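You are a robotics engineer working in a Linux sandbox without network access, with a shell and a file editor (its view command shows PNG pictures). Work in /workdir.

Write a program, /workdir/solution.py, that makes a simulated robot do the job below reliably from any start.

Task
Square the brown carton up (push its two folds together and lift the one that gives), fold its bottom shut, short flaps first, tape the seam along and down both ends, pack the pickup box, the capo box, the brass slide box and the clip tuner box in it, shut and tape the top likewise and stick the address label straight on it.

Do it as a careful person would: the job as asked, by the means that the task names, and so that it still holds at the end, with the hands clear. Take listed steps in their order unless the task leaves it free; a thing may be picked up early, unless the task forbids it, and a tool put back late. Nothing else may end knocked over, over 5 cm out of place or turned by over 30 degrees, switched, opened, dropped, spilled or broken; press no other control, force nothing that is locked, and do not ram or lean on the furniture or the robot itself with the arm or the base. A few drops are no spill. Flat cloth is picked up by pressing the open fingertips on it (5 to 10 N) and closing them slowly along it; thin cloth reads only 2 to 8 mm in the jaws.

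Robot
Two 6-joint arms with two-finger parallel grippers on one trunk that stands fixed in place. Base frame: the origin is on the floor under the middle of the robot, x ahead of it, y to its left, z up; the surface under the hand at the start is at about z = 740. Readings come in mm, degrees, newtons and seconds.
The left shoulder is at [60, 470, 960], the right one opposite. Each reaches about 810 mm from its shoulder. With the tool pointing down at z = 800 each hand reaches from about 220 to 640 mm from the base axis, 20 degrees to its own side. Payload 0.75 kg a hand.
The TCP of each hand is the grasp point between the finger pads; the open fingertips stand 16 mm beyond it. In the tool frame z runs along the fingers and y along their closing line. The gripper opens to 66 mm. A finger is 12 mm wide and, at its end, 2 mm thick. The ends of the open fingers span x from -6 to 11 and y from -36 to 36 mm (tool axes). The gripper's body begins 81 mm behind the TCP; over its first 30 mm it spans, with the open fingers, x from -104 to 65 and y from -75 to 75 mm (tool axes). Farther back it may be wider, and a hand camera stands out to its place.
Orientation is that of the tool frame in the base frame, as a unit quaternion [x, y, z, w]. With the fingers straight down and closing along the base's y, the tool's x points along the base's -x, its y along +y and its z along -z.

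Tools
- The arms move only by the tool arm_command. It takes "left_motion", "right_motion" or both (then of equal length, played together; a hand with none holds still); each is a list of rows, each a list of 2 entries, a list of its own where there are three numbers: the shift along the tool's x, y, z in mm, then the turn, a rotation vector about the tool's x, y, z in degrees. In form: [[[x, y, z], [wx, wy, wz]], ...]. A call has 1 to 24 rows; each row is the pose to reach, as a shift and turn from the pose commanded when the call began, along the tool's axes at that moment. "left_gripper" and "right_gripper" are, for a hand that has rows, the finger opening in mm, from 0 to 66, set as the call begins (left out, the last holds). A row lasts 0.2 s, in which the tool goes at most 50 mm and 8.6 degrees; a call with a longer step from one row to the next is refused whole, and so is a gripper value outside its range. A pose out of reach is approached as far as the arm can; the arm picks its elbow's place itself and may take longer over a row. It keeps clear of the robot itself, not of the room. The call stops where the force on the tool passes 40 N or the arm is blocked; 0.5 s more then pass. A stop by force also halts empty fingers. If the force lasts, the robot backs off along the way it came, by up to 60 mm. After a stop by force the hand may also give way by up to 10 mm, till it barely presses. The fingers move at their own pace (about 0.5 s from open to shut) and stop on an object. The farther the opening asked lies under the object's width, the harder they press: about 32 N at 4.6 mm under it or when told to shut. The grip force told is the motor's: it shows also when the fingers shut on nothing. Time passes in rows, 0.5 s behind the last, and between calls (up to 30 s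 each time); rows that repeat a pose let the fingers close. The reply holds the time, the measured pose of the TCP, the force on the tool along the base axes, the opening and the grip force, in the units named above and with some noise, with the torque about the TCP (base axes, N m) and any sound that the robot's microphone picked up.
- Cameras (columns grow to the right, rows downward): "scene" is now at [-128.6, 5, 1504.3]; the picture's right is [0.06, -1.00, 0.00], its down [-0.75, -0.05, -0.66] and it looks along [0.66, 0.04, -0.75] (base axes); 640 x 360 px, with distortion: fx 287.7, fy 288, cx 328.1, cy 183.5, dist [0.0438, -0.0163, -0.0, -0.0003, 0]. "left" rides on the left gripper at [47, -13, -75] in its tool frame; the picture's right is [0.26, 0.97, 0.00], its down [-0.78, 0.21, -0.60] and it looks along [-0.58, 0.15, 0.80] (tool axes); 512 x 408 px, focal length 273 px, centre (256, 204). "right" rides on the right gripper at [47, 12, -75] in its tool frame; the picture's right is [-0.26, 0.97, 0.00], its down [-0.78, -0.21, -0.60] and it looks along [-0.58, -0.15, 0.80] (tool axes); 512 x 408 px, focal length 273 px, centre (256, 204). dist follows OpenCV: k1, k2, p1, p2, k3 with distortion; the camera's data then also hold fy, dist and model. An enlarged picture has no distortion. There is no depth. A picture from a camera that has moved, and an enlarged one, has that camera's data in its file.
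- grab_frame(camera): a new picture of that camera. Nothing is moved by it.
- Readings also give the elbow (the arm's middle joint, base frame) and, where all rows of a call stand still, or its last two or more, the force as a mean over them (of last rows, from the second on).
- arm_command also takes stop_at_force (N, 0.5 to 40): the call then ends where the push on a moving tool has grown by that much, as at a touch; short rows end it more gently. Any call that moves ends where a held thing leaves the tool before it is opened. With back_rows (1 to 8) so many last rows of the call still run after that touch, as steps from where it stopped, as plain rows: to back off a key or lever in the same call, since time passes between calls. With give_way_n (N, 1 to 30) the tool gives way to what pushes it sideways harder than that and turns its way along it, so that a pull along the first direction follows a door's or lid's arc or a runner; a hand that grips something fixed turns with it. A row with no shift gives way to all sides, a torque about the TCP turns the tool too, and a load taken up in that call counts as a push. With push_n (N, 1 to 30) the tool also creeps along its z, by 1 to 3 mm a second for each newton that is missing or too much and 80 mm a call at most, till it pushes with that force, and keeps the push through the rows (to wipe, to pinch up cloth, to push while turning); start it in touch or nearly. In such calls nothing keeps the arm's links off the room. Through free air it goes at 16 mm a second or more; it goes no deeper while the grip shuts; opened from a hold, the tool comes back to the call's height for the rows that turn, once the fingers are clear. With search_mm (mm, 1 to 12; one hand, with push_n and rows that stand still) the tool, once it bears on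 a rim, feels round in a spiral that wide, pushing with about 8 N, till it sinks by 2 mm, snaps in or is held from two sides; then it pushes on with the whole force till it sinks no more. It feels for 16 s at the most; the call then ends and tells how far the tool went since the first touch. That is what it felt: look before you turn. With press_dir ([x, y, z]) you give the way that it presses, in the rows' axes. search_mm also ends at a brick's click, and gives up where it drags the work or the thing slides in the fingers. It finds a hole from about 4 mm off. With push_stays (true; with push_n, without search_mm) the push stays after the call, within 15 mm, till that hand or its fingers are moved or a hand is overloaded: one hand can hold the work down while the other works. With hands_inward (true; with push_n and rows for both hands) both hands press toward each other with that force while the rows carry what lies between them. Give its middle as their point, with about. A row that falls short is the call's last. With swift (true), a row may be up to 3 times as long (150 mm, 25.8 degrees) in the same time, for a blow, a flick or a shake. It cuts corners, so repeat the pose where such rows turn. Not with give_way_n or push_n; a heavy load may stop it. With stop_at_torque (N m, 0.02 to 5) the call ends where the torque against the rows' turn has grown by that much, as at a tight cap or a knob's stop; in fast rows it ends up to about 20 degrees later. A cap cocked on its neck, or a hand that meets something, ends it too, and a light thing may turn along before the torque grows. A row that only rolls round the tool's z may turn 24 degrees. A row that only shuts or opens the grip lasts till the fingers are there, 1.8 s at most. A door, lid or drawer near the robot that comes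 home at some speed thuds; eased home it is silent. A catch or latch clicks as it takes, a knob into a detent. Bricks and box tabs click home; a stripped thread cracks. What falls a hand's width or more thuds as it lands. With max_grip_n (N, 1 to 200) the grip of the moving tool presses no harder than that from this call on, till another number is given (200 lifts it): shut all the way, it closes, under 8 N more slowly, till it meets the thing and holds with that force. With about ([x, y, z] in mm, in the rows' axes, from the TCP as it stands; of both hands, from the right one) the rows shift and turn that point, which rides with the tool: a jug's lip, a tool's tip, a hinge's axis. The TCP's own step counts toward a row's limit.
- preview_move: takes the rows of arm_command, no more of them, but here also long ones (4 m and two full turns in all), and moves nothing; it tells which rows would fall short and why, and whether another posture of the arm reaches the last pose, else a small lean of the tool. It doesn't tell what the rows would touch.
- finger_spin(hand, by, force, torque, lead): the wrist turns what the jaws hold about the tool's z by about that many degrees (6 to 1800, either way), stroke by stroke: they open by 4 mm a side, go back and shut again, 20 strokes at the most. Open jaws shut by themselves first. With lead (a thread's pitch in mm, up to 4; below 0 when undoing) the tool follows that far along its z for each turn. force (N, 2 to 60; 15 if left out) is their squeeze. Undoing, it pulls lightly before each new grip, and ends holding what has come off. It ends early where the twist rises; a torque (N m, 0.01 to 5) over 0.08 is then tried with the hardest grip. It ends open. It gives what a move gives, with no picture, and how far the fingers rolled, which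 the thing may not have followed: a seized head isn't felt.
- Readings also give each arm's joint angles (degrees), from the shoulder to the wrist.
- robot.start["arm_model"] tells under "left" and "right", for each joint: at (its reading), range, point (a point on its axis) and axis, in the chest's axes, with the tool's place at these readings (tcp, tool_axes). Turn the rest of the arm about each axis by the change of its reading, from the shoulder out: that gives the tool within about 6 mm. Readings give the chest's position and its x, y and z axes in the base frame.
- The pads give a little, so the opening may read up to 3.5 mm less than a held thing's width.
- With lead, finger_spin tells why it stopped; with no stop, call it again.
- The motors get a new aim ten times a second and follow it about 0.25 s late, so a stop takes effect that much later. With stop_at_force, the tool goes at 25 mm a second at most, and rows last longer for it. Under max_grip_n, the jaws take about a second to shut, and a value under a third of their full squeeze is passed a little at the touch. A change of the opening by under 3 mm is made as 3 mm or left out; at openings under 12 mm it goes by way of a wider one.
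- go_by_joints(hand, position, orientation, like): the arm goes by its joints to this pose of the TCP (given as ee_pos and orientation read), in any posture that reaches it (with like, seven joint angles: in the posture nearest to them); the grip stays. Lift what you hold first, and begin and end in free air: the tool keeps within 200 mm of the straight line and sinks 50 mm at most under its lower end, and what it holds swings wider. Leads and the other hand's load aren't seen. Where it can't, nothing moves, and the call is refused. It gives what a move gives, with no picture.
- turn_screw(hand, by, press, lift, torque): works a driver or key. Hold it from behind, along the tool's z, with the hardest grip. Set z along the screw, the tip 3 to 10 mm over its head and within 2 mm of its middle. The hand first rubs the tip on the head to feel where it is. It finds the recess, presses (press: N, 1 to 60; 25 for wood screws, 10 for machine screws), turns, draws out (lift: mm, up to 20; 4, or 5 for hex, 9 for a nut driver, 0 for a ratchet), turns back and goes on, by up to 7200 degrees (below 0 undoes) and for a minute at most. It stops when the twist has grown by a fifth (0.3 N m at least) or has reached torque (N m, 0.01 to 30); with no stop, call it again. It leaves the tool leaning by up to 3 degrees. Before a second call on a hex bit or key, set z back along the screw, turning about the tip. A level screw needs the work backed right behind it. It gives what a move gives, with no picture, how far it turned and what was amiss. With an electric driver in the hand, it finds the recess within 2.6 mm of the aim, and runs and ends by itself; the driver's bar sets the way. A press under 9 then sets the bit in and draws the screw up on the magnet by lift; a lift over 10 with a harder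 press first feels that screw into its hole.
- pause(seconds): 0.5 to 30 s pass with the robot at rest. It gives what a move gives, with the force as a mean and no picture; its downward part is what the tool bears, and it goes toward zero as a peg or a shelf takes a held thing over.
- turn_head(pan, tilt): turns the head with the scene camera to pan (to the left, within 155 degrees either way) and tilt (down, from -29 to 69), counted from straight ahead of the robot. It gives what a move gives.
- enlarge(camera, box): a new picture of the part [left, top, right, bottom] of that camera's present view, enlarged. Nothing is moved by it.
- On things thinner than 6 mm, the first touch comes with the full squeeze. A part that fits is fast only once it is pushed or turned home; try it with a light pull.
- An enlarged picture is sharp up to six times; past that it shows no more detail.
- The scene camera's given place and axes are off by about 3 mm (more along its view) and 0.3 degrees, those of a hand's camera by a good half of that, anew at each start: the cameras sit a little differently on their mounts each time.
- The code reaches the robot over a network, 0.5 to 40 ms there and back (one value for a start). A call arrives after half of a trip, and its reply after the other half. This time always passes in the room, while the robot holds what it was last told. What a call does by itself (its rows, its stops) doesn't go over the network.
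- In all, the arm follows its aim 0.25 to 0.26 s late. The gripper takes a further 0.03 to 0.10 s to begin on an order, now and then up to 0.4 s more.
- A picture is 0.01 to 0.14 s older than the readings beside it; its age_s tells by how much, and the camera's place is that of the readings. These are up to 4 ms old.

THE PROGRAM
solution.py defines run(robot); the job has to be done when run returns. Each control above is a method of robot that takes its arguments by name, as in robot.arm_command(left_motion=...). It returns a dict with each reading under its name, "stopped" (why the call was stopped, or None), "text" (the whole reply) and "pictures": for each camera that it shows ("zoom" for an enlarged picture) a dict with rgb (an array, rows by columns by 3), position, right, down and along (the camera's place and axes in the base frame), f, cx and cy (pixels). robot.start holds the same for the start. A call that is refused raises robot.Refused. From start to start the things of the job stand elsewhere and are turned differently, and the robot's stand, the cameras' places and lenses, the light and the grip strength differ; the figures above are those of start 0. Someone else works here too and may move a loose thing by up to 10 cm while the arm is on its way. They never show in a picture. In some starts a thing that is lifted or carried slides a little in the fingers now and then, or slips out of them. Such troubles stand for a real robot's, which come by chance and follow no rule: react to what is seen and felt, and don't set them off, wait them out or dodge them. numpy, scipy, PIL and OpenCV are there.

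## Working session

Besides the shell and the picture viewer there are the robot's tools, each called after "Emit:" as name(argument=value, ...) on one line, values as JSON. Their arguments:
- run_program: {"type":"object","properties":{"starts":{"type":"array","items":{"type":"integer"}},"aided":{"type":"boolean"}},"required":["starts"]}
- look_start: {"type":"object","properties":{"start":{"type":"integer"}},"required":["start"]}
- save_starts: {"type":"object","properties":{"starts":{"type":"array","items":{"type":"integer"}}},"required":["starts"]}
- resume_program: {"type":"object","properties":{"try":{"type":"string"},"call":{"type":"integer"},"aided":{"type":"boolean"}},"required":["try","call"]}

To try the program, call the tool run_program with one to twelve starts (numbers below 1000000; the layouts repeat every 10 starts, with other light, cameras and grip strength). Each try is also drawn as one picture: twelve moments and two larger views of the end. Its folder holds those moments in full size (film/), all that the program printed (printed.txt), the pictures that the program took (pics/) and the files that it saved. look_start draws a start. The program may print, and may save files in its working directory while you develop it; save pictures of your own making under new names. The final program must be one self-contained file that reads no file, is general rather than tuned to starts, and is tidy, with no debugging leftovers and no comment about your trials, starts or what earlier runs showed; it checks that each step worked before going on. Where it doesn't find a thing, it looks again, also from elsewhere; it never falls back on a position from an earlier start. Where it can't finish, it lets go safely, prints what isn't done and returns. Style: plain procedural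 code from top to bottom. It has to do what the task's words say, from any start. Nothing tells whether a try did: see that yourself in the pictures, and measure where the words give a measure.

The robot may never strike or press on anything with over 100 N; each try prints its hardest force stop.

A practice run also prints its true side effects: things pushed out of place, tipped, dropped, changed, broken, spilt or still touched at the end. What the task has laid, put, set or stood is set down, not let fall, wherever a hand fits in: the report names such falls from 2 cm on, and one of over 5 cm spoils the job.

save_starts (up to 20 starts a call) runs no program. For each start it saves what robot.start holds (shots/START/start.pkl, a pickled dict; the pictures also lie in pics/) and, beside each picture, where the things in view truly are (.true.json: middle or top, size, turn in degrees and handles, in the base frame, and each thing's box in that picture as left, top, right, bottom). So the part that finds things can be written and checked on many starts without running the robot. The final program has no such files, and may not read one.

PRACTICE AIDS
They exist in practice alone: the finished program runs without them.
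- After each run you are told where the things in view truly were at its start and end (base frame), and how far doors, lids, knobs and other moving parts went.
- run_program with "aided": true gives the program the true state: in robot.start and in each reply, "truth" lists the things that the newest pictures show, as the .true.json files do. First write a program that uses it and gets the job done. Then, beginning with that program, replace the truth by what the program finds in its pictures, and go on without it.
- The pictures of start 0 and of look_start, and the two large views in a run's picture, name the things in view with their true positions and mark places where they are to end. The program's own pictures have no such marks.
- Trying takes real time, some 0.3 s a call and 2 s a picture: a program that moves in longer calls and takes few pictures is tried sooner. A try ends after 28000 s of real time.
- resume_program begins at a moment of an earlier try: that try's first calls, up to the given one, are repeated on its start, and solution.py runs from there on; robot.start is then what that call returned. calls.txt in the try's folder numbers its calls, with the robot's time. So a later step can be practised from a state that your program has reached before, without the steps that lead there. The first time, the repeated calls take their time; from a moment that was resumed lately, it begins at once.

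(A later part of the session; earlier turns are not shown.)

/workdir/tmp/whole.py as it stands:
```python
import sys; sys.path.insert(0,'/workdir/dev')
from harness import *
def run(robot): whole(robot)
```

View /workdir/runs/118_start305/film.png

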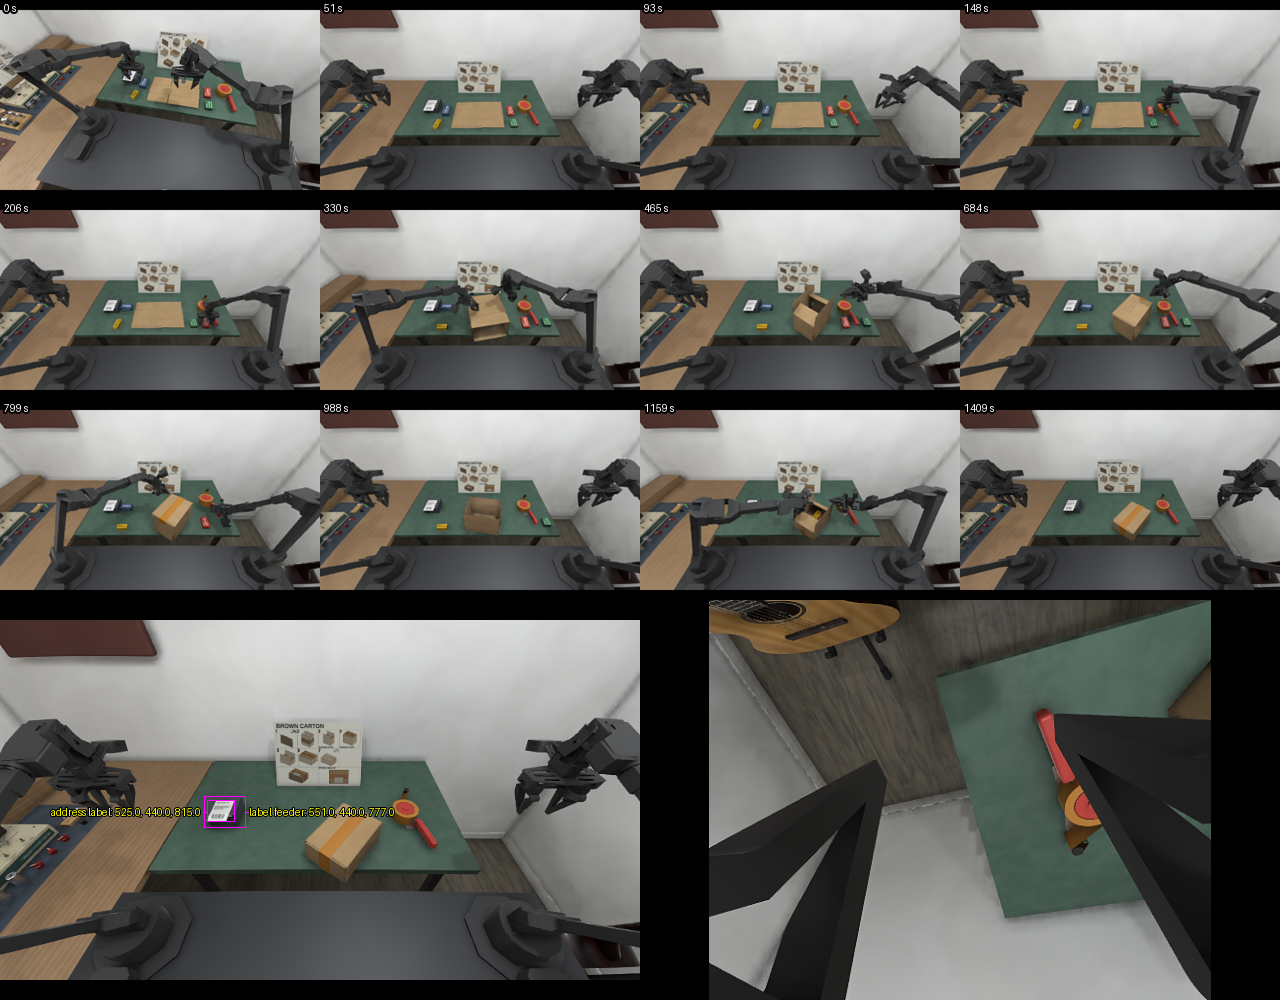

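```bash
cd /workdir; cat src/75_flip.py src/80_label.py; ls runs/118_start305; tail -30 runs/118_start305/calls.txt | cut -c1-150
```

```text
# ---------------------------------------------------------------- turning the carton over

DIAGONAL = np.degrees(np.arctan2(WIDTH, LENGTH))
CORNER_SPAN, CORNER_HEIGHT = 240.0, 60.0


def at_corners(middle, azimuth, rolled, tilt, squeeze=0.0, out=0.0):
    """Both hands' open fingers astride opposite upright edges of the carton, which is rolled about the line between."""
    across = heading(azimuth)
    spin = turn(across, -rolled)
    side = spin @ heading(azimuth + 90)
    return {hand: (tip_at(middle - s * (across * (CORNER_SPAN / 2 + out) + side * 11),
                          axes(across * s * cos(tilt) - spin @ UP * sin(tilt), side * s)), across * s * squeeze)
            for hand, s in SIDE.items()}


def between_hands():
    return abs(np.linalg.norm(fingertips("left") - fingertips("right")) - CORNER_SPAN) < 12


def turn_over(top):
    """Squeeze the carton between two edges, roll it over in the air and set it down on its taped bottom."""
    start, azimuth = top[:3, 3] - UP * CORNER_HEIGHT, bearing(top[:, 0]) - DIAGONAL
    high, end = vec(440, -20, 1015), vec(S.work[0, 3] - 5, 0, TABLE + CORNER_HEIGHT - 2)
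    lift = [at_corners(start * (1 - t) + high * t + UP * 40 * sin(180 * t), azimuth * (1 - t) - 88 * t, 0,
                       35 - 20 * t, 10) for t in np.linspace(0, 1, 7)]
    over = [at_corners(high, -88, rolled, 15 * cos(rolled), 10) for rolled in range(0, 181, 15)]
    down = [at_corners(high * (1 - t) + end * t, -88 + 26 * t, 180, -15 - 30 * min(1.5 * t, 1), 10)
            for t in np.linspace(0, 1, 7)]
    ready = at_corners(start, azimuth, 0, 35, out=50)
    for hand in HANDS:
        travel(hand, ready[hand][0], 66)
    if apart(see_carton(BOTTOM_UP, [SHUT])[0], top) > 8:
        return
    move_both([at_corners(start, azimuth, 0, 35, out=6), lift[0]], step=6, hold=2)
    if not between_hands():
        return move_both([ready])
    for stations in (lift, over, down):
        for _ in range(3):
            if not move_both(stations, step=12, swing=5, hold=1):
                break
            stations = stations[np.argmin([np.abs(station["left"][0] - aim("left")).sum() for station in stations]):]
    move_both([at_corners(end + UP * z, -62, 180, -45, out=out) for z, out in ((0, 4), (5, 45), (60, 80))], step=10)
    S.blocks["carton"] = block(flat_pose(*end[:2], -62 - DIAGONAL), (LENGTH + 6, WIDTH + 6, UPRIGHT + FLAP + 3))


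def flip_carton():
    for _ in range(4):
        park(*HANDS)
        if stands_upright():
            return
        turn_over(see_carton(BOTTOM_UP, [SHUT])[0])
    raise Failed("the carton could not be turned over")


def stands_upright():
    """Whether the carton stands on its bottom with its flaps up, rather than on its flaps."""
    view = look(vec(S.work[0, 3], -30, TABLE + 100), 500)
    fits = [find_standing(view, rim, flaps) for rim, flaps in ((UPRIGHT, OPEN), (BOTTOM_UP, SHUT))]
    need(any(fits), "the carton is no longer standing where it can be seen")
    return under_tape(view, max(filter(None, fits), key=lambda fit: fit[2])[0] @ pose(UP * BOTTOM_UP)) < 0.3


# ---------------------------------------------------------------- packing

FLOOR = TABLE + 7


def packing_spots(name, footprint):
    """Places for a box along the carton's middle, on its floor or on a packed box; the lowest come first."""
    size = S.blocks[name][1]
    packed = [S.blocks[key] for key in BOXES if key not in S.unpacked]
    spots = []
    for along in (-54, 54) if size[0] > 80 else (-45, 45, -54, 54, -25, 25, 0):
        frame = footprint @ pose(X * along)
        under = [(spot, extent) for spot, extent in packed
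                 if abs(place(inverse(frame), spot[:3, 3])[0]) < (size[0] + extent[0]) / 2 + 2]
        level, bearer = max([(item[0][2, 3] + item[1][2], item) for item in under], key=lambda entry: entry[0],
                            default=(FLOOR, None))
        goal = shifted(frame, UP * (level - TABLE))
        steady = bearer is None or clearance([goal[:3, 3] - UP * 10], [bearer]) < -8
        if steady and level + size[2] < TABLE + UPRIGHT - 11:
            spots.append((goal, int(TABLE + UPRIGHT + FLAP + 15 - level)))
    return sorted(spots, key=lambda spot: -spot[1])


def walls_of(footprint):
    """The open carton's four walls with their upright flaps, as obstacles."""
    half = vec(LENGTH, WIDTH, 0) / 2 + 98
    return [block(footprint @ pose(-inward * half), np.where(inward == 0, (600, 600, UPRIGHT + FLAP), 200))
            for inward in INWARD]


def seen_inside(name, hand, footprint):
    """Look down into the carton for a box that has slipped out: roughly where it is in there, or None."""
    for along, aside, pitch in ((-20, 0, -30), (40, -30, -45), (70, 30, -45)):
        tool = footprint @ pose((along * SIDE[hand], aside, 232), pointing(90 + 90 * SIDE[hand], pitch))
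        if joint_margin(hand, joints_for(hand, tool)) > 2:
            travel(hand, tool, 66)
            view = hand_look(hand)
            opening = outline(view, place(footprint, cuboid(vec(LENGTH - 20, WIDTH - 20, 0), low=UPRIGHT + FLAP)))
            for points in blobs(view, colours(view)[BOXES[name][0]] & (opening > 0), TABLE + 55, 400)[:1]:
                middle, _, _, yaw = rectangle(points)
                return block(flat_pose(*middle, yaw, FLOOR), BOXES[name][1])
    return None


def pack_boxes():
    for _ in range(14):
        if not S.unpacked:
            break
        survey()
        name, footprint = S.unpacked[0], see_carton(UPRIGHT, [OPEN])[0] @ pose(-UP * UPRIGHT)
        inside = packing_spots(name, footprint), walls_of(footprint)
        halfway = (spot for spot in free_spots(name, work_zone(), handy=True) if plan_carry(name, *inside, spot[0]))
        plan = plan_carry(name, *inside) or plan_carry(name, halfway)
        need(plan is not None, f"the {name} box is out of reach")
        carry_box(name, *plan)
        lying = S.blocks.get(name) or seen_inside(name, plan[0], footprint)
        if lying and clearance([lying[0][:3, 3]], [S.blocks["carton"]]) < -3:
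            S.blocks[name] = lying
            S.unpacked.remove(name)
    need(not S.unpacked, "the boxes could not all be packed")
    for name in BOXES:
        del S.blocks[name]


# ---------------------------------------------------------------- the label

# Where the label goes: along the middle of the front flap.
LABEL_ON_TOP = pose((0, 42, 3))


def label_held(label, held, along, height, pitch):
    """The tool's pose when the label's gripped end is at that place in a label's frame and slopes down so far."""
    return label @ pose((along - LABEL[0] / 2, 0, height), turn(Y, pitch)) @ held


def laying_way(label, held):
    """Tool poses that touch the hanging label down with its far end and then draw it back flat."""
    return [label_held(label, held, LABEL[0] - 111 * sin(angle), 111 * cos(angle) + 25 * (angle < 15),
                       np.clip(90 - angle, 30, 55)) for angle in (14, 20, 30, 40, 50, 60, 70, 77, 82)]


def label_ways(target):
    """A pinch on the label's free end that suits the left arm, the way to it, and the way on to over the target."""
    options = []
    for oblique, pitch, side in product(range(-70, -9, 5), (15, 22, 30, 38), (1, -1)):
        held = tip_at(X * 11, axes(heading(oblique), UP * side))
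        reach = [label_held(S.label, held, along, height, pitch) for along, height in ((-35, 70), (-32, 5), (0, 5))]
        peel = [label_held(S.label, held, *where) for where in ((-22, 22, pitch), (-25, 100, 30))]
        lay = laying_way(target, held)
        high, over = label_held(S.label, held, 60, 180, 45), shifted(lay[0], UP * 30)
        across = [between(high, over, share) for share in np.linspace(0, 1, 6)]
        margin = path_joints("left", reach + peel + across + lay)[1]
        room = clearance(np.vstack([place(tool, hand_points(24)[8:]) for tool in reach + peel]), S.blocks.values())
        options.append((min(margin, 15) + 2 * min(room, 10) - abs(oblique + 25) / 10 - pitch / 10,
                        held, reach, peel + across))
    return max(options, key=lambda option: option[0])[1:]


def take_label(target):
    """Pinch the label's free end, peel it off and take it over the target. Returns the pinch."""
    for _ in range(4):
        survey()
        del S.blocks["label"]
        held, reach, carry = label_ways(target)
        travel("left", reach[0], 24)
        move(left=reach[1], step=12)
        again = find_label(look(S.label[:3, 3], 300))
        if again is not None and apart(again, S.label) < 6:
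            if not move(left=reach[2], step=6, hold=1):
                grip("left", 0)
                move(left=carry[0], step=5)
                move(left=carry[1:], step=14, swing=4)
                if find_label(look(S.label[:3, 3], 300)) is None:
                    return held
                continue
        move(left=reach[1::-1], step=12, grips={"left": 24})
    raise Failed("the label could not be taken from its feeder")


def label_error(frame):
    """How far the label is shifted and turned from a frame over the carton, or None if it does not show there."""
    view = look(frame[:3, 3], 240)
    masks = colours(view)
    around = masks["brown"] | masks["orange"] | masks["table"]
    change, share = refit(view, frame, LABEL, masks["white"] * 1.0 - around)
    return change if share > 0.4 else None


def dab(label, along, aside, height=0.0, force=0.0):
    """The right fingertips on the label."""
    return at(label, tip_at(vec(along, aside, height + 1), pointing(90, 22)), -UP * force)


def lay_label():
    """Lay the label on the carton, set it straight before it sticks, and draw the left fingers out from under it."""
    label = see_carton(UPRIGHT, [SHUT])[0] @ LABEL_ON_TOP
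    held = take_label(label)
    label = aimed = see_carton(UPRIGHT, [SHUT])[0] @ LABEL_ON_TOP
    move(left=laying_way(aimed, held)[0], step=10, hold=6)
    move(left=laying_way(aimed, held)[1:-3], step=6, swing=3)
    for _ in range(3):
        move(left=laying_way(aimed, held)[-3], step=5, swing=2, hold=2)
        error = label_error(label @ pose((5, 0, 10), turn(Y, 15)))
        if error is None or np.all(np.abs(error) < (14, 7, 4)):
            break
        aimed = aimed @ inverse(flat_pose(*error, 0))
    move(left=laying_way(aimed, held)[-2:], step=5, swing=3)
    travel("right", dab(label, 40, 0, 60)[0], 0)
    move(right=[dab(label, 40, 0, 10), dab(label, 40, 0, force=8)], step=8, hold=2)
    grip("left", 12)
    back = -aim("left")[:3, 2] * (1, 1, 0)
    nudge("left", back * 35, back * 60 + UP * 50, step=8)
    park("left")
    move(right=dab(label, 40, 0, 20))


def smooth_label():
    """Press the label down all over, and see that it lies straight."""
    park(*HANDS)
    label = see_carton(UPRIGHT, [SHUT])[0] @ LABEL_ON_TOP
    error = label_error(label)
    need(error is not None, "the label is not on the carton")
    label = label @ flat_pose(*error, 0)
    travel("right", dab(label, 22, -22, 50)[0], 44)
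    for along, aside in product((22, 0, -22), (-22, 22)):
        move(right=[dab(label, along, aside, 12), dab(label, along, aside, force=10)], step=8, hold=2)
        move(right=dab(label, along, aside, 12))
    park("right")
    need(abs(error[2]) < 5, f"the label is {abs(error[2]):.0f} degrees askew")
calls.txt
film
film.png
pics
printed.txt
solution.py
656 1389.3 s arm_command
657 1390.0 s arm_command
658 1390.8 s arm_command
659 1390.8 s enlarge
660 1391.8 s arm_command
661 1392.5 s arm_command
662 1392.5 s enlarge
663 1392.5 s enlarge
664 1394.1 s arm_command
665 1395.5 s arm_command
666 1396.2 s arm_command
667 1396.9 s arm_command
668 1397.0 s enlarge
669 1397.9 s arm_command
670 1398.7 s arm_command
671 1398.7 s enlarge
672 1398.7 s enlarge
673 1400.3 s arm_command
674 1401.6 s arm_command
675 1402.5 s arm_command
676 1403.2 s arm_command
677 1403.2 s enlarge
678 1404.2 s arm_command
679 1404.9 s arm_command
680 1404.9 s enlarge
681 1404.9 s enlarge
682 1406.5 s arm_command
683 1407.8 s arm_command
684 1408.6 s arm_command
685 1409.3 s arm_command
```

```bash
cd /workdir; cp tmp/whole.py solution.py
```

```text
(no output)
```

Emit:
run_program(starts=[305,306,310,311,312,313,314,315,316,317,318,319], aided=true)

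```text
start 305: the program ran to its end; ended at 1519 s after 712 calls; force stops 1, the hardest at 40 N; side effects: none; picture: runs/119_start305/film.png
truly, at the start (base frame, mm): brown carton middle [490.0, 135.0, 742.0], turned -90.0 degrees; pickup box middle [515.0, 320.0, 758.0], turned -2.0 degrees; brown carton inside top [445.0, 135.0, 828.0], turned -90.0 degrees; capo box middle [515.0, -218.0, 753.0], turned 2.0 degrees; brass slide box middle [379.0, 356.0, 757.0], turned -10.0 degrees; clip tuner box middle [390.0, -225.0, 755.0], turned 4.0 degrees; address label middle [525.0, 440.0, 815.0], turned -90.0 degrees; brown carton left bottom flap middle [400.0, 170.0, 749.0], turned to 0.0 degrees (shut 90.0, open 0.0); brown carton front bottom flap middle [396.0, 135.0, 742.0], turned to 0.0 degrees (shut 90.0, open 0.0); brown carton left wall middle [490.0, 170.0, 749.0], turned to 2.0 degrees (shut 90.0, open 0.0); brown carton back bottom flap middle [396.0, -35.0, 752.0], turned to 0.0 degrees (shut 90.0, open 0.0); label feeder middle [551.0, 440.0, 777.0], turned -90.0 degrees; brown carton left top flap middle [580.0, 170.0, 749.0], turned to 0.0 degrees (shut 90.0, open 0.0); brown carton back wall middle [490.0, -35.0, 752.0], turned to 178.0 degrees (shut 90.0, open 0.0); brown carton front top flap middle [584.0, 135.0, 742.0], turned to 0.0 degrees (shut 90.0, open 0.0); brown carton back top flap middle [584.0, -35.0, 752.0], turned to 0.0 degrees (shut 90.0, open 0.0)
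truly, at the end (base frame, mm): brown carton middle [448.0, 10.0, 792.0], turned -37.0 degrees; brass slide box middle [440.0, -99.0, 790.0], turned 142.0 degrees; address label middle [525.0, 440.0, 815.0], turned -90.0 degrees; label feeder middle [551.0, 440.0, 777.0], turned -90.0 degrees
truly, parts that move: brown carton left bottom flap turns from 90 (shut) to 0 (open) degrees: 0 at the start, 0 to 118.7 on the way, 89.7 at the end; brown carton front bottom flap turns from 90 (shut) to 0 (open) degrees: 0 at the start, 0 to 90.3 on the way, 90 at the end; brown carton left wall turns from 90 (shut) to 0 (open) degrees: 2 at the start, 2 to 135 on the way, 89.6 at the end; brown carton back bottom flap turns from 90 (shut) to 0 (open) degrees: 0 at the start, -1.6 to 90.3 on the way, 90 at the end; brown carton left top flap turns from 90 (shut) to 0 (open) degrees: 0 at the start, 0 to 106 on the way, 89.8 at the end; brown carton back wall turns from 90 (shut) to 0 (open) degrees: 178 at the start, 45 to 178 on the way, 90.4 at the end; brown carton front top flap turns from 90 (shut) to 0 (open) degrees: 0 at the start, -1.5 to 90.3 on the way, 90.1 at the end; brown carton back top flap turns from 90 (shut) to 0 (open) degrees: 0 at the start, -2.2 to 90.3 on the way, 89.9 at the end

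start 306: the program ran to its end; ended at 1289 s after 605 calls; force stops 0; side effects: none; picture: runs/119_start306/film.png
truly, at the start (base frame, mm): pickup box middle [508.0, 316.0, 758.0], turned 30.0 degrees; brown carton inside top [432.0, 107.0, 828.0], turned -96.0 degrees; capo box middle [403.0, -223.0, 753.0], turned -11.0 degrees; brass slide box middle [394.0, 286.0, 757.0], turned -25.0 degrees; clip tuner box middle [306.0, -239.0, 755.0], turned -98.0 degrees; address label middle [440.0, 471.0, 815.0], turned -74.0 degrees; brown carton left bottom flap middle [390.0, 147.0, 749.0], turned to 0.0 degrees (shut 90.0, open 0.0); brown carton front bottom flap middle [383.0, 112.0, 742.0], turned to 0.0 degrees (shut 90.0, open 0.0); brown carton back bottom flap middle [366.0, -57.0, 752.0], turned to 0.0 degrees (shut 90.0, open 0.0); brown carton left wall middle [480.0, 137.0, 749.0], turned to 2.0 degrees (shut 90.0, open 0.0); brown carton back wall middle [459.0, -67.0, 752.0], turned to 178.0 degrees (shut 90.0, open 0.0); label feeder middle [465.0, 478.0, 777.0], turned -74.0 degrees; brown carton left top flap middle [569.0, 128.0, 749.0], turned to 0.0 degrees (shut 90.0, open 0.0); brown carton front top flap middle [570.0, 93.0, 742.0], turned to 0.0 degrees (shut 90.0, open 0.0); brown carton back top flap middle [552.0, -76.0, 752.0], turned to 0.0 degrees (shut 90.0, open 0.0)
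truly, at the end (base frame, mm): brown carton middle [447.0, 10.0, 792.0], turned -38.0 degrees; brass slide box middle [430.0, -90.0, 790.0], turned -37.0 degrees; clip tuner box middle [353.0, -28.0, 798.0], turned -38.0 degrees; address label middle [421.0, -28.0, 845.0], turned -128.0 degrees
truly, parts that move: brown carton left bottom flap turns from 90 (shut) to 0 (open) degrees: 0 at the start, 0 to 119.9 on the way, 89.7 at the end; brown carton front bottom flap turns from 90 (shut) to 0 (open) degrees: 0 at the start, 0 to 90.3 on the way, 90 at the end; brown carton back bottom flap turns from 90 (shut) to 0 (open) degrees: 0 at the start, -1.5 to 90.3 on the way, 90 at the end; brown carton left wall turns from 90 (shut) to 0 (open) degrees: 2 at the start, 2 to 135 on the way, 89.5 at the end; brown carton back wall turns from 90 (shut) to 0 (open) degrees: 178 at the start, 45 to 178 on the way, 90.5 at the end; brown carton left top flap turns from 90 (shut) to 0 (open) degrees: 0 at the start, 0 to 106.2 on the way, 90 at the end; brown carton front top flap turns from 90 (shut) to 0 (open) degrees: 0 at the start, -1.7 to 90.3 on the way, 90.2 at the end; brown carton back top flap turns from 90 (shut) to 0 (open) degrees: 0 at the start, -1.9 to 90.3 on the way, 89.9 at the end

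start 310: the program ran to its end; ended at 1432 s after 632 calls; force stops 0; side effects: none; picture: runs/119_start310/film.png
truly, at the start (base frame, mm): brown carton middle [452.0, 88.0, 742.0], turned -81.0 degrees; pickup box middle [623.0, 274.0, 758.0], turned -42.0 degrees; brown carton inside top [408.0, 81.0, 828.0], turned -81.0 degrees; capo box middle [549.0, -303.0, 753.0], turned 35.0 degrees; brass slide box middle [366.0, 305.0, 757.0], turned -17.0 degrees; clip tuner box middle [388.0, -270.0, 755.0], turned 7.0 degrees; address label middle [460.0, 448.0, 815.0], turned -105.0 degrees; brown carton left wall middle [447.0, 122.0, 749.0], turned to 2.0 degrees (shut 90.0, open 0.0); brown carton left bottom flap middle [358.0, 109.0, 749.0], turned to 0.0 degrees (shut 90.0, open 0.0); brown carton back bottom flap middle [385.0, -94.0, 752.0], turned to 0.0 degrees (shut 90.0, open 0.0); brown carton left top flap middle [536.0, 136.0, 749.0], turned to 0.0 degrees (shut 90.0, open 0.0); brown carton front bottom flap middle [359.0, 74.0, 742.0], turned to 0.0 degrees (shut 90.0, open 0.0); label feeder middle [485.0, 441.0, 777.0], turned -105.0 degrees; brown carton back wall middle [477.0, -80.0, 752.0], turned to 178.0 degrees (shut 90.0, open 0.0); brown carton front top flap middle [545.0, 102.0, 742.0], turned to 0.0 degrees (shut 90.0, open 0.0); brown carton back top flap middle [570.0, -66.0, 752.0], turned to 0.0 degrees (shut 90.0, open 0.0)
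truly, at the end (base frame, mm): brown carton middle [452.0, 10.0, 792.0], turned -37.0 degrees; brass slide box middle [439.0, -83.0, 790.0], turned 143.0 degrees; address label middle [429.0, -24.0, 845.0], turned -127.0 degrees; label feeder middle [485.0, 441.0, 777.0], turned -105.0 degrees
truly, parts that move: brown carton left wall turns from 90 (shut) to 0 (open) degrees: 2 at the start, 2 to 135 on the way, 89.6 at the end; brown carton left bottom flap turns from 90 (shut) to 0 (open) degrees: 0 at the start, 0 to 119.8 on the way, 89.7 at the end; brown carton back bottom flap turns from 90 (shut) to 0 (open) degrees: 0 at the start, -2 to 90.3 on the way, 90 at the end; brown carton left top flap turns from 90 (shut) to 0 (open) degrees: 0 at the start, 0 to 106.6 on the way, 90 at the end; brown carton front bottom flap turns from 90 (shut) to 0 (open) degrees: 0 at the start, 0 to 90.3 on the way, 90 at the end; brown carton back wall turns from 90 (shut) to 0 (open) degrees: 178 at the start, 45 to 178 on the way, 90.4 at the end; brown carton front top flap turns from 90 (shut) to 0 (open) degrees: 0 at the start, -2.9 to 90.3 on the way, 90.2 at the end; brown carton back top flap turns from 90 (shut) to 0 (open) degrees: 0 at the start, -2.7 to 90.3 on the way, 89.9 at the end

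start 311: the program ran to its end; ended at 1367 s after 631 calls; force stops 0; side effects: none; picture: runs/119_start311/film.png
truly, at the start (base frame, mm): brown carton middle [394.0, 128.0, 742.0], turned -119.0 degrees; pickup box middle [364.0, 333.0, 758.0], turned -177.0 degrees; brown carton inside top [355.0, 149.0, 828.0], turned -119.0 degrees; capo box middle [449.0, -220.0, 753.0], turned 6.0 degrees; brass slide box middle [233.0, 295.0, 757.0], turned -11.0 degrees; clip tuner box middle [233.0, -230.0, 755.0], turned -13.0 degrees; address label middle [399.0, 472.0, 815.0], turned -66.0 degrees; label feeder middle [423.0, 483.0, 777.0], turned -66.0 degrees; brown carton back wall middle [313.0, -21.0, 752.0], turned to 178.0 degrees (shut 90.0, open 0.0); brown carton back top flap middle [395.0, -66.0, 752.0], turned to 0.0 degrees (shut 90.0, open 0.0); brown carton back bottom flap middle [231.0, 23.0, 752.0], turned to 0.0 degrees (shut 90.0, open 0.0); brown carton left bottom flap middle [332.0, 202.0, 749.0], turned to 0.0 degrees (shut 90.0, open 0.0); brown carton front top flap middle [477.0, 83.0, 742.0], turned to 0.0 degrees (shut 90.0, open 0.0); brown carton left wall middle [411.0, 159.0, 749.0], turned to 2.0 degrees (shut 90.0, open 0.0); brown carton left top flap middle [490.0, 116.0, 749.0], turned to 0.0 degrees (shut 90.0, open 0.0); brown carton front bottom flap middle [312.0, 173.0, 742.0], turned to 0.0 degrees (shut 90.0, open 0.0)
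truly, at the end (base frame, mm): brown carton middle [447.0, 7.0, 792.0], turned -36.0 degrees; brass slide box middle [433.0, -95.0, 790.0], turned 142.0 degrees; address label middle [425.0, -39.0, 845.0], turned -129.0 degrees; red tape gun middle [404.0, -394.0, 769.0], turned -8.0 degrees
truly, parts that move: brown carton back wall turns from 90 (shut) to 0 (open) degrees: 178 at the start, 45 to 178 on the way, 90.5 at the end; brown carton back top flap turns from 90 (shut) to 0 (open) degrees: 0 at the start, -1.8 to 90.3 on the way, 90.1 at the end; brown carton back bottom flap turns from 90 (shut) to 0 (open) degrees: 0 at the start, -1.4 to 90.3 on the way, 90 at the end; brown carton left bottom flap turns from 90 (shut) to 0 (open) degrees: 0 at the start, 0 to 121.2 on the way, 89.7 at the end; brown carton front top flap turns from 90 (shut) to 0 (open) degrees: 0 at the start, -2.6 to 90.3 on the way, 90.2 at the end; brown carton left wall turns from 90 (shut) to 0 (open) degrees: 2 at the start, 2 to 135 on the way, 89.5 at the end; brown carton left top flap turns from 90 (shut) to 0 (open) degrees: 0 at the start, 0 to 106.7 on the way, 89.9 at the end; brown carton front bottom flap turns from 90 (shut) to 0 (open) degrees: 0 at the start, 0 to 90.3 on the way, 90 at the end

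start 312: the program ran to its end; ended at 1304 s after 604 calls; force stops 0; side effects: none; picture: runs/119_start312/film.png
truly, at the start (base frame, mm): brown carton middle [420.0, 71.0, 742.0], turned -101.0 degrees; pickup box middle [352.0, 341.0, 758.0], turned -58.0 degrees; brown carton inside top [377.0, 80.0, 828.0], turned -101.0 degrees; capo box middle [453.0, -356.0, 753.0], turned -169.0 degrees; brass slide box middle [680.0, 151.0, 757.0], turned -177.0 degrees; clip tuner box middle [350.0, -270.0, 755.0], turned -77.0 degrees; address label middle [565.0, 333.0, 815.0], turned -66.0 degrees; brown carton back wall middle [389.0, -96.0, 752.0], turned to 178.0 degrees (shut 90.0, open 0.0); brown carton back bottom flap middle [297.0, -78.0, 752.0], turned to 0.0 degrees (shut 90.0, open 0.0); brown carton back top flap middle [481.0, -113.0, 752.0], turned to 0.0 degrees (shut 90.0, open 0.0); brown carton left bottom flap middle [339.0, 122.0, 749.0], turned to 0.0 degrees (shut 90.0, open 0.0); brown carton front bottom flap middle [328.0, 89.0, 742.0], turned to 0.0 degrees (shut 90.0, open 0.0); brown carton left wall middle [427.0, 106.0, 749.0], turned to 2.0 degrees (shut 90.0, open 0.0); brown carton left top flap middle [515.0, 89.0, 749.0], turned to 0.0 degrees (shut 90.0, open 0.0); label feeder middle [589.0, 344.0, 777.0], turned -66.0 degrees; carton leaflet middle [734.0, -151.0, 873.0], turned -107.0 degrees
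truly, at the end (base frame, mm): brown carton middle [453.0, 12.0, 792.0], turned -37.0 degrees; brass slide box middle [435.0, -86.0, 790.0], turned 140.0 degrees; address label middle [425.0, -26.0, 845.0], turned -128.0 degrees; red tape gun middle [532.0, -482.0, 769.0], turned 0.0 degrees
truly, parts that move: brown carton back wall turns from 90 (shut) to 0 (open) degrees: 178 at the start, 45 to 178 on the way, 90.6 at the end; brown carton back bottom flap turns from 90 (shut) to 0 (open) degrees: 0 at the start, -2.2 to 90.3 on the way, 90 at the end; brown carton back top flap turns from 90 (shut) to 0 (open) degrees: 0 at the start, -3.9 to 90.3 on the way, 89.9 at the end; brown carton left bottom flap turns from 90 (shut) to 0 (open) degrees: 0 at the start, 0 to 119.6 on the way, 89.7 at the end; brown carton front bottom flap turns from 90 (shut) to 0 (open) degrees: 0 at the start, 0 to 90.3 on the way, 90 at the end; brown carton left wall turns from 90 (shut) to 0 (open) degrees: 2 at the start, 2 to 135 on the way, 89.4 at the end; brown carton left top flap turns from 90 (shut) to 0 (open) degrees: 0 at the start, 0 to 104.1 on the way, 90 at the end; brown carton front top flap turns from 90 (shut) to 0 (open) degrees: 0 at the start, -1.9 to 90.3 on the way, 90.2 at the end

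start 313: the program ran to its end; ended at 1351 s after 635 calls; force stops 0; side effects: none; picture: runs/119_start313/film.png
truly, at the start (base frame, mm): brown carton middle [440.0, 135.0, 742.0], turned -90.0 degrees; pickup box middle [465.0, 320.0, 758.0], turned -2.0 degrees; brown carton inside top [395.0, 135.0, 828.0], turned -90.0 degrees; capo box middle [465.0, -218.0, 753.0], turned 2.0 degrees; brass slide box middle [353.0, 358.0, 757.0], turned -42.0 degrees; clip tuner box middle [340.0, -225.0, 755.0], turned 4.0 degrees; address label middle [475.0, 440.0, 815.0], turned -90.0 degrees; brown carton back bottom flap middle [346.0, -35.0, 752.0], turned to 0.0 degrees (shut 90.0, open 0.0); brown carton back wall middle [440.0, -35.0, 752.0], turned to 178.0 degrees (shut 90.0, open 0.0); brown carton left bottom flap middle [350.0, 170.0, 749.0], turned to 0.0 degrees (shut 90.0, open 0.0); brown carton left wall middle [440.0, 170.0, 749.0], turned to 2.0 degrees (shut 90.0, open 0.0); brown carton back top flap middle [534.0, -35.0, 752.0], turned to 0.0 degrees (shut 90.0, open 0.0); label feeder middle [501.0, 440.0, 777.0], turned -90.0 degrees; brown carton front bottom flap middle [346.0, 135.0, 742.0], turned to 0.0 degrees (shut 90.0, open 0.0); brown carton left top flap middle [530.0, 170.0, 749.0], turned to 0.0 degrees (shut 90.0, open 0.0); brown carton front top flap middle [534.0, 135.0, 742.0], turned to 0.0 degrees (shut 90.0, open 0.0)
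truly, at the end (base frame, mm): brown carton middle [452.0, 7.0, 792.0], turned -37.0 degrees; brass slide box middle [439.0, -92.0, 790.0], turned -37.0 degrees; address label middle [429.0, -28.0, 845.0], turned -127.0 degrees; label feeder middle [501.0, 440.0, 777.0], turned -90.0 degrees; red tape gun middle [474.0, -348.0, 769.0], turned 10.0 degrees
truly, parts that move: brown carton back bottom flap turns from 90 (shut) to 0 (open) degrees: 0 at the start, -1.7 to 90.3 on the way, 90 at the end; brown carton back wall turns from 90 (shut) to 0 (open) degrees: 178 at the start, 45 to 178 on the way, 90.4 at the end; brown carton left bottom flap turns from 90 (shut) to 0 (open) degrees: 0 at the start, 0 to 117.9 on the way, 89.7 at the end; brown carton left wall turns from 90 (shut) to 0 (open) degrees: 2 at the start, 2 to 135 on the way, 89.6 at the end; brown carton back top flap turns from 90 (shut) to 0 (open) degrees: 0 at the start, -3.6 to 90.3 on the way, 89.9 at the end; brown carton front bottom flap turns from 90 (shut) to 0 (open) degrees: 0 at the start, 0 to 90.3 on the way, 90 at the end; brown carton left top flap turns from 90 (shut) to 0 (open) degrees: 0 at the start, 0 to 104.5 on the way, 90 at the end; brown carton front top flap turns from 90 (shut) to 0 (open) degrees: 0 at the start, -2 to 90.3 on the way, 90.2 at the end

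start 314: the program ran to its end; ended at 1339 s after 613 calls; force stops 0; side effects: none; picture: runs/119_start314/film.png
truly, at the start (base frame, mm): brown carton middle [371.0, 102.0, 742.0], turned -91.0 degrees; pickup box middle [402.0, 328.0, 758.0], turned -12.0 degrees; brown carton inside top [326.0, 102.0, 828.0], turned -91.0 degrees; capo box middle [461.0, -228.0, 753.0], turned 4.0 degrees; brass slide box middle [346.0, 428.0, 757.0], turned 152.0 degrees; clip tuner box middle [343.0, -226.0, 755.0], turned 158.0 degrees; address label middle [558.0, 421.0, 815.0], turned -120.0 degrees; brown carton back wall middle [368.0, -68.0, 752.0], turned to 178.0 degrees (shut 90.0, open 0.0); brown carton back bottom flap middle [274.0, -67.0, 752.0], turned to 0.0 degrees (shut 90.0, open 0.0); brown carton back top flap middle [461.0, -70.0, 752.0], turned to 0.0 degrees (shut 90.0, open 0.0); brown carton front bottom flap middle [277.0, 103.0, 742.0], turned to 0.0 degrees (shut 90.0, open 0.0); brown carton left wall middle [371.0, 137.0, 749.0], turned to 2.0 degrees (shut 90.0, open 0.0); brown carton front top flap middle [465.0, 100.0, 742.0], turned to 0.0 degrees (shut 90.0, open 0.0); brown carton left bottom flap middle [281.0, 138.0, 749.0], turned to 0.0 degrees (shut 90.0, open 0.0); brown carton left top flap middle [461.0, 135.0, 749.0], turned to 0.0 degrees (shut 90.0, open 0.0); label feeder middle [580.0, 408.0, 777.0], turned -120.0 degrees
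truly, at the end (base frame, mm): brown carton middle [452.0, 10.0, 792.0], turned -37.0 degrees; brass slide box middle [433.0, -89.0, 790.0], turned -38.0 degrees; address label middle [427.0, -26.0, 845.0], turned -127.0 degrees; red tape gun middle [507.0, -395.0, 769.0], turned 19.0 degrees
truly, parts that move: brown carton back wall turns from 90 (shut) to 0 (open) degrees: 178 at the start, 45 to 178 on the way, 90.3 at the end; brown carton back bottom flap turns from 90 (shut) to 0 (open) degrees: 0 at the start, -1.5 to 90.3 on the way, 90 at the end; brown carton back top flap turns from 90 (shut) to 0 (open) degrees: 0 at the start, -0.6 to 90.3 on the way, 89.9 at the end; brown carton front bottom flap turns from 90 (shut) to 0 (open) degrees: 0 at the start, 0 to 90.3 on the way, 90 at the end; brown carton left wall turns from 90 (shut) to 0 (open) degrees: 2 at the start, 2 to 135 on the way, 89.7 at the end; brown carton front top flap turns from 90 (shut) to 0 (open) degrees: 0 at the start, -1.7 to 90.3 on the way, 90.2 at the end; brown carton left bottom flap turns from 90 (shut) to 0 (open) degrees: 0 at the start, 0 to 120.7 on the way, 89.7 at the end; brown carton left top flap turns from 90 (shut) to 0 (open) degrees: 0 at the start, 0 to 106.5 on the way, 90 at the end

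start 315: the program ran to its end; ended at 1391 s after 654 calls; force stops 0; side effects: none; picture: runs/119_start315/film.png
truly, at the start (base frame, mm): brown carton middle [490.0, 135.0, 742.0], turned -90.0 degrees; pickup box middle [515.0, 320.0, 758.0], turned -2.0 degrees; brown carton inside top [445.0, 135.0, 828.0], turned -90.0 degrees; capo box middle [515.0, -218.0, 753.0], turned 2.0 degrees; brass slide box middle [379.0, 356.0, 757.0], turned -10.0 degrees; clip tuner box middle [390.0, -225.0, 755.0], turned 4.0 degrees; address label middle [525.0, 440.0, 815.0], turned -90.0 degrees; brown carton back bottom flap middle [396.0, -35.0, 752.0], turned to 0.0 degrees (shut 90.0, open 0.0); brown carton back wall middle [490.0, -35.0, 752.0], turned to 178.0 degrees (shut 90.0, open 0.0); label feeder middle [551.0, 440.0, 777.0], turned -90.0 degrees; brown carton front bottom flap middle [396.0, 135.0, 742.0], turned to 0.0 degrees (shut 90.0, open 0.0); brown carton left bottom flap middle [400.0, 170.0, 749.0], turned to 0.0 degrees (shut 90.0, open 0.0); brown carton left wall middle [490.0, 170.0, 749.0], turned to 2.0 degrees (shut 90.0, open 0.0); brown carton back top flap middle [584.0, -35.0, 752.0], turned to 0.0 degrees (shut 90.0, open 0.0); brown carton left top flap middle [580.0, 170.0, 749.0], turned to 0.0 degrees (shut 90.0, open 0.0); brown carton front top flap middle [584.0, 135.0, 742.0], turned to 0.0 degrees (shut 90.0, open 0.0)
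truly, at the end (base frame, mm): brown carton middle [448.0, 14.0, 792.0], turned -37.0 degrees; brass slide box middle [438.0, -95.0, 790.0], turned 143.0 degrees; address label middle [422.0, -28.0, 845.0], turned -128.0 degrees; label feeder middle [551.0, 440.0, 777.0], turned -90.0 degrees
truly, parts that move: brown carton back bottom flap turns from 90 (shut) to 0 (open) degrees: 0 at the start, -1.5 to 90.3 on the way, 90 at the end; brown carton back wall turns from 90 (shut) to 0 (open) degrees: 178 at the start, 45 to 178 on the way, 90.6 at the end; brown carton front bottom flap turns from 90 (shut) to 0 (open) degrees: 0 at the start, 0 to 90.3 on the way, 90 at the end; brown carton left bottom flap turns from 90 (shut) to 0 (open) degrees: 0 at the start, 0 to 118.9 on the way, 89.7 at the end; brown carton left wall turns from 90 (shut) to 0 (open) degrees: 2 at the start, 2 to 135 on the way, 89.4 at the end; brown carton back top flap turns from 90 (shut) to 0 (open) degrees: 0 at the start, -1.9 to 90.3 on the way, 89.9 at the end; brown carton left top flap turns from 90 (shut) to 0 (open) degrees: 0 at the start, 0 to 106.6 on the way, 90 at the end; brown carton front top flap turns from 90 (shut) to 0 (open) degrees: 0 at the start, -1.8 to 90.3 on the way, 90.3 at the end

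start 316: the program ran to its end; ended at 1389 s after 655 calls; force stops 0; side effects: none; picture: runs/119_start316/film.png
truly, at the start (base frame, mm): brown carton middle [476.0, 102.0, 742.0], turned -96.0 degrees; pickup box middle [508.0, 316.0, 758.0], turned 30.0 degrees; brown carton inside top [432.0, 107.0, 828.0], turned -96.0 degrees; capo box middle [403.0, -223.0, 753.0], turned -11.0 degrees; brass slide box middle [394.0, 286.0, 757.0], turned -25.0 degrees; clip tuner box middle [306.0, -239.0, 755.0], turned -98.0 degrees; address label middle [440.0, 471.0, 815.0], turned -74.0 degrees; brown carton back bottom flap middle [366.0, -57.0, 752.0], turned to 0.0 degrees (shut 90.0, open 0.0); brown carton back wall middle [459.0, -67.0, 752.0], turned to 178.0 degrees (shut 90.0, open 0.0); label feeder middle [465.0, 478.0, 777.0], turned -74.0 degrees; brown carton front bottom flap middle [383.0, 112.0, 742.0], turned to 0.0 degrees (shut 90.0, open 0.0); brown carton back top flap middle [552.0, -76.0, 752.0], turned to 0.0 degrees (shut 90.0, open 0.0); brown carton left bottom flap middle [390.0, 147.0, 749.0], turned to 0.0 degrees (shut 90.0, open 0.0); brown carton left wall middle [480.0, 137.0, 749.0], turned to 2.0 degrees (shut 90.0, open 0.0); brown carton front top flap middle [570.0, 93.0, 742.0], turned to 0.0 degrees (shut 90.0, open 0.0); brown carton left top flap middle [569.0, 128.0, 749.0], turned to 0.0 degrees (shut 90.0, open 0.0)
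truly, at the end (base frame, mm): brown carton middle [449.0, 12.0, 792.0], turned -35.0 degrees; brass slide box middle [438.0, -86.0, 764.0], turned -35.0 degrees; clip tuner box middle [436.0, -85.0, 796.0], turned -36.0 degrees; address label middle [421.0, -26.0, 845.0], turned -124.0 degrees
truly, parts that move: brown carton back bottom flap turns from 90 (shut) to 0 (open) degrees: 0 at the start, -2.3 to 90.3 on the way, 90 at the end; brown carton back wall turns from 90 (shut) to 0 (open) degrees: 178 at the start, 45 to 178 on the way, 90.4 at the end; brown carton front bottom flap turns from 90 (shut) to 0 (open) degrees: 0 at the start, 0 to 90.3 on the way, 90 at the end; brown carton back top flap turns from 90 (shut) to 0 (open) degrees: 0 at the start, -4.1 to 90.3 on the way, 89.9 at the end; brown carton left bottom flap turns from 90 (shut) to 0 (open) degrees: 0 at the start, 0 to 119.1 on the way, 89.7 at the end; brown carton left wall turns from 90 (shut) to 0 (open) degrees: 2 at the start, 2 to 135 on the way, 89.5 at the end; brown carton front top flap turns from 90 (shut) to 0 (open) degrees: 0 at the start, -2 to 90.3 on the way, 90.2 at the end; brown carton left top flap turns from 90 (shut) to 0 (open) degrees: 0 at the start, 0 to 104.8 on the way, 89.9 at the end

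start 317: the program ran to its end; ended at 1419 s after 725 calls; force stops 0; side effects: none; picture: runs/119_start317/film.png
truly, at the start (base frame, mm): brown carton middle [390.0, 135.0, 742.0], turned -90.0 degrees; pickup box middle [314.0, 406.0, 758.0], turned -5.0 degrees; brown carton inside top [345.0, 135.0, 828.0], turned -90.0 degrees; capo box middle [415.0, -218.0, 753.0], turned 2.0 degrees; brass slide box middle [384.0, 296.0, 757.0], turned 150.0 degrees; clip tuner box middle [290.0, -225.0, 755.0], turned 4.0 degrees; address label middle [425.0, 440.0, 815.0], turned -90.0 degrees; brown carton back wall middle [390.0, -35.0, 752.0], turned to 178.0 degrees (shut 90.0, open 0.0); brown carton back bottom flap middle [296.0, -35.0, 752.0], turned to 0.0 degrees (shut 90.0, open 0.0); brown carton back top flap middle [484.0, -35.0, 752.0], turned to 0.0 degrees (shut 90.0, open 0.0); label feeder middle [451.0, 440.0, 777.0], turned -90.0 degrees; brown carton front bottom flap middle [296.0, 135.0, 742.0], turned to 0.0 degrees (shut 90.0, open 0.0); brown carton left wall middle [390.0, 170.0, 749.0], turned to 2.0 degrees (shut 90.0, open 0.0); brown carton left bottom flap middle [300.0, 170.0, 749.0], turned to 0.0 degrees (shut 90.0, open 0.0); brown carton front top flap middle [484.0, 135.0, 742.0], turned to 0.0 degrees (shut 90.0, open 0.0); brown carton left top flap middle [480.0, 170.0, 749.0], turned to 0.0 degrees (shut 90.0, open 0.0)
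truly, at the end (base frame, mm): brown carton middle [447.0, 13.0, 792.0], turned -35.0 degrees; brass slide box middle [430.0, -88.0, 790.0], turned -36.0 degrees; address label middle [420.0, -26.0, 846.0], turned -126.0 degrees; label feeder middle [451.0, 440.0, 777.0], turned -90.0 degrees; red tape gun middle [417.0, -350.0, 769.0], turned 9.0 degrees
truly, parts that move: brown carton back wall turns from 90 (shut) to 0 (open) degrees: 178 at the start, 45 to 178 on the way, 90.5 at the end; brown carton back bottom flap turns from 90 (shut) to 0 (open) degrees: 0 at the start, -2.2 to 90.3 on the way, 90 at the end; brown carton back top flap turns from 90 (shut) to 0 (open) degrees: 0 at the start, -4.8 to 90.3 on the way, 89.9 at the end; brown carton front bottom flap turns from 90 (shut) to 0 (open) degrees: 0 at the start, 0 to 90.3 on the way, 90 at the end; brown carton left wall turns from 90 (shut) to 0 (open) degrees: 2 at the start, 2 to 135 on the way, 89.5 at the end; brown carton left bottom flap turns from 90 (shut) to 0 (open) degrees: 0 at the start, 0 to 120.3 on the way, 89.7 at the end; brown carton front top flap turns from 90 (shut) to 0 (open) degrees: 0 at the start, -1.7 to 90.3 on the way, 90.2 at the end; brown carton left top flap turns from 90 (shut) to 0 (open) degrees: 0 at the start, 0 to 105.9 on the way, 90 at the end

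start 318: the program ran to its end; ended at 1423 s after 694 calls; force stops 0; side effects: none; picture: runs/119_start318/film.png
truly, at the start (base frame, mm): brown carton middle [340.0, 135.0, 742.0], turned -90.0 degrees; pickup box middle [365.0, 320.0, 758.0], turned -2.0 degrees; brown carton inside top [295.0, 135.0, 828.0], turned -90.0 degrees; capo box middle [365.0, -218.0, 753.0], turned 2.0 degrees; brass slide box middle [241.0, 356.0, 757.0], turned -155.0 degrees; clip tuner box middle [240.0, -225.0, 755.0], turned 4.0 degrees; address label middle [375.0, 440.0, 815.0], turned -90.0 degrees; label feeder middle [401.0, 440.0, 777.0], turned -90.0 degrees; brown carton back bottom flap middle [246.0, -35.0, 752.0], turned to 0.0 degrees (shut 90.0, open 0.0); brown carton back wall middle [340.0, -35.0, 752.0], turned to 178.0 degrees (shut 90.0, open 0.0); brown carton back top flap middle [434.0, -35.0, 752.0], turned to 0.0 degrees (shut 90.0, open 0.0); brown carton left wall middle [340.0, 170.0, 749.0], turned to 2.0 degrees (shut 90.0, open 0.0); brown carton front bottom flap middle [246.0, 135.0, 742.0], turned to 0.0 degrees (shut 90.0, open 0.0); brown carton left top flap middle [430.0, 170.0, 749.0], turned to 0.0 degrees (shut 90.0, open 0.0); brown carton left bottom flap middle [250.0, 170.0, 749.0], turned to 0.0 degrees (shut 90.0, open 0.0); brown carton front top flap middle [434.0, 135.0, 742.0], turned to 0.0 degrees (shut 90.0, open 0.0)
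truly, at the end (base frame, mm): brown carton middle [446.0, 8.0, 792.0], turned -38.0 degrees; brass slide box middle [357.0, -40.0, 800.0], turned 141.0 degrees; address label middle [423.0, -34.0, 845.0], turned -129.0 degrees; label feeder middle [401.0, 440.0, 777.0], turned -90.0 degrees; red tape gun middle [362.0, -355.0, 769.0], turned 9.0 degrees
truly, parts that move: brown carton back bottom flap turns from 90 (shut) to 0 (open) degrees: 0 at the start, -2 to 90.3 on the way, 90 at the end; brown carton back wall turns from 90 (shut) to 0 (open) degrees: 178 at the start, 45 to 178 on the way, 90.4 at the end; brown carton back top flap turns from 90 (shut) to 0 (open) degrees: 0 at the start, -2.9 to 90.3 on the way, 89.9 at the end; brown carton left wall turns from 90 (shut) to 0 (open) degrees: 2 at the start, 2 to 135 on the way, 89.6 at the end; brown carton front bottom flap turns from 90 (shut) to 0 (open) degrees: 0 at the start, 0 to 90.3 on the way, 90 at the end; brown carton left top flap turns from 90 (shut) to 0 (open) degrees: 0 at the start, 0 to 103.9 on the way, 90 at the end; brown carton left bottom flap turns from 90 (shut) to 0 (open) degrees: 0 at the start, 0 to 120.7 on the way, 89.7 at the end; brown carton front top flap turns from 90 (shut) to 0 (open) degrees: 0 at the start, -1.5 to 90.3 on the way, 90.2 at the end

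start 319: the program ran to its end; ended at 1426 s after 723 calls; force stops 0; side effects: none; picture: runs/119_start319/film.png
truly, at the start (base frame, mm): brown carton middle [427.0, 97.0, 742.0], turned -91.0 degrees; pickup box middle [424.0, 334.0, 758.0], turned 10.0 degrees; brown carton inside top [382.0, 97.0, 828.0], turned -91.0 degrees; capo box middle [505.0, -228.0, 753.0], turned 5.0 degrees; brass slide box middle [318.0, 352.0, 757.0], turned 159.0 degrees; clip tuner box middle [310.0, -243.0, 755.0], turned -8.0 degrees; address label middle [582.0, 398.0, 815.0], turned -91.0 degrees; brown carton back bottom flap middle [331.0, -72.0, 752.0], turned to 0.0 degrees (shut 90.0, open 0.0); brown carton back wall middle [425.0, -73.0, 752.0], turned to 178.0 degrees (shut 90.0, open 0.0); brown carton front bottom flap middle [333.0, 98.0, 742.0], turned to 0.0 degrees (shut 90.0, open 0.0); brown carton left bottom flap middle [337.0, 133.0, 749.0], turned to 0.0 degrees (shut 90.0, open 0.0); brown carton back top flap middle [519.0, -74.0, 752.0], turned to 0.0 degrees (shut 90.0, open 0.0); brown carton left wall middle [427.0, 132.0, 749.0], turned to 2.0 degrees (shut 90.0, open 0.0); brown carton front top flap middle [520.0, 96.0, 742.0], turned to 0.0 degrees (shut 90.0, open 0.0); brown carton left top flap middle [517.0, 131.0, 749.0], turned to 0.0 degrees (shut 90.0, open 0.0); label feeder middle [608.0, 397.0, 777.0], turned -91.0 degrees
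truly, at the end (base frame, mm): brown carton middle [480.0, -8.0, 792.0], turned -46.0 degrees; brass slide box middle [390.0, -47.0, 800.0], turned -46.0 degrees; address label middle [451.0, -49.0, 845.0], turned -137.0 degrees
truly, parts that move: brown carton back bottom flap turns from 90 (shut) to 0 (open) degrees: 0 at the start, -1.5 to 90.3 on the way, 90 at the end; brown carton back wall turns from 90 (shut) to 0 (open) degrees: 178 at the start, 45 to 178 on the way, 90.4 at the end; brown carton front bottom flap turns from 90 (shut) to 0 (open) degrees: 0 at the start, 0 to 90.3 on the way, 90 at the end; brown carton left bottom flap turns from 90 (shut) to 0 (open) degrees: 0 at the start, 0 to 118.6 on the way, 89.7 at the end; brown carton back top flap turns from 90 (shut) to 0 (open) degrees: 0 at the start, -2 to 90.3 on the way, 90 at the end; brown carton left wall turns from 90 (shut) to 0 (open) degrees: 2 at the start, 2 to 135 on the way, 89.6 at the end; brown carton front top flap turns from 90 (shut) to 0 (open) degrees: 0 at the start, -1.7 to 90.3 on the way, 90.2 at the end; brown carton left top flap turns from 90 (shut) to 0 (open) degrees: 0 at the start, 0 to 104.1 on the way, 89.9 at the end
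```

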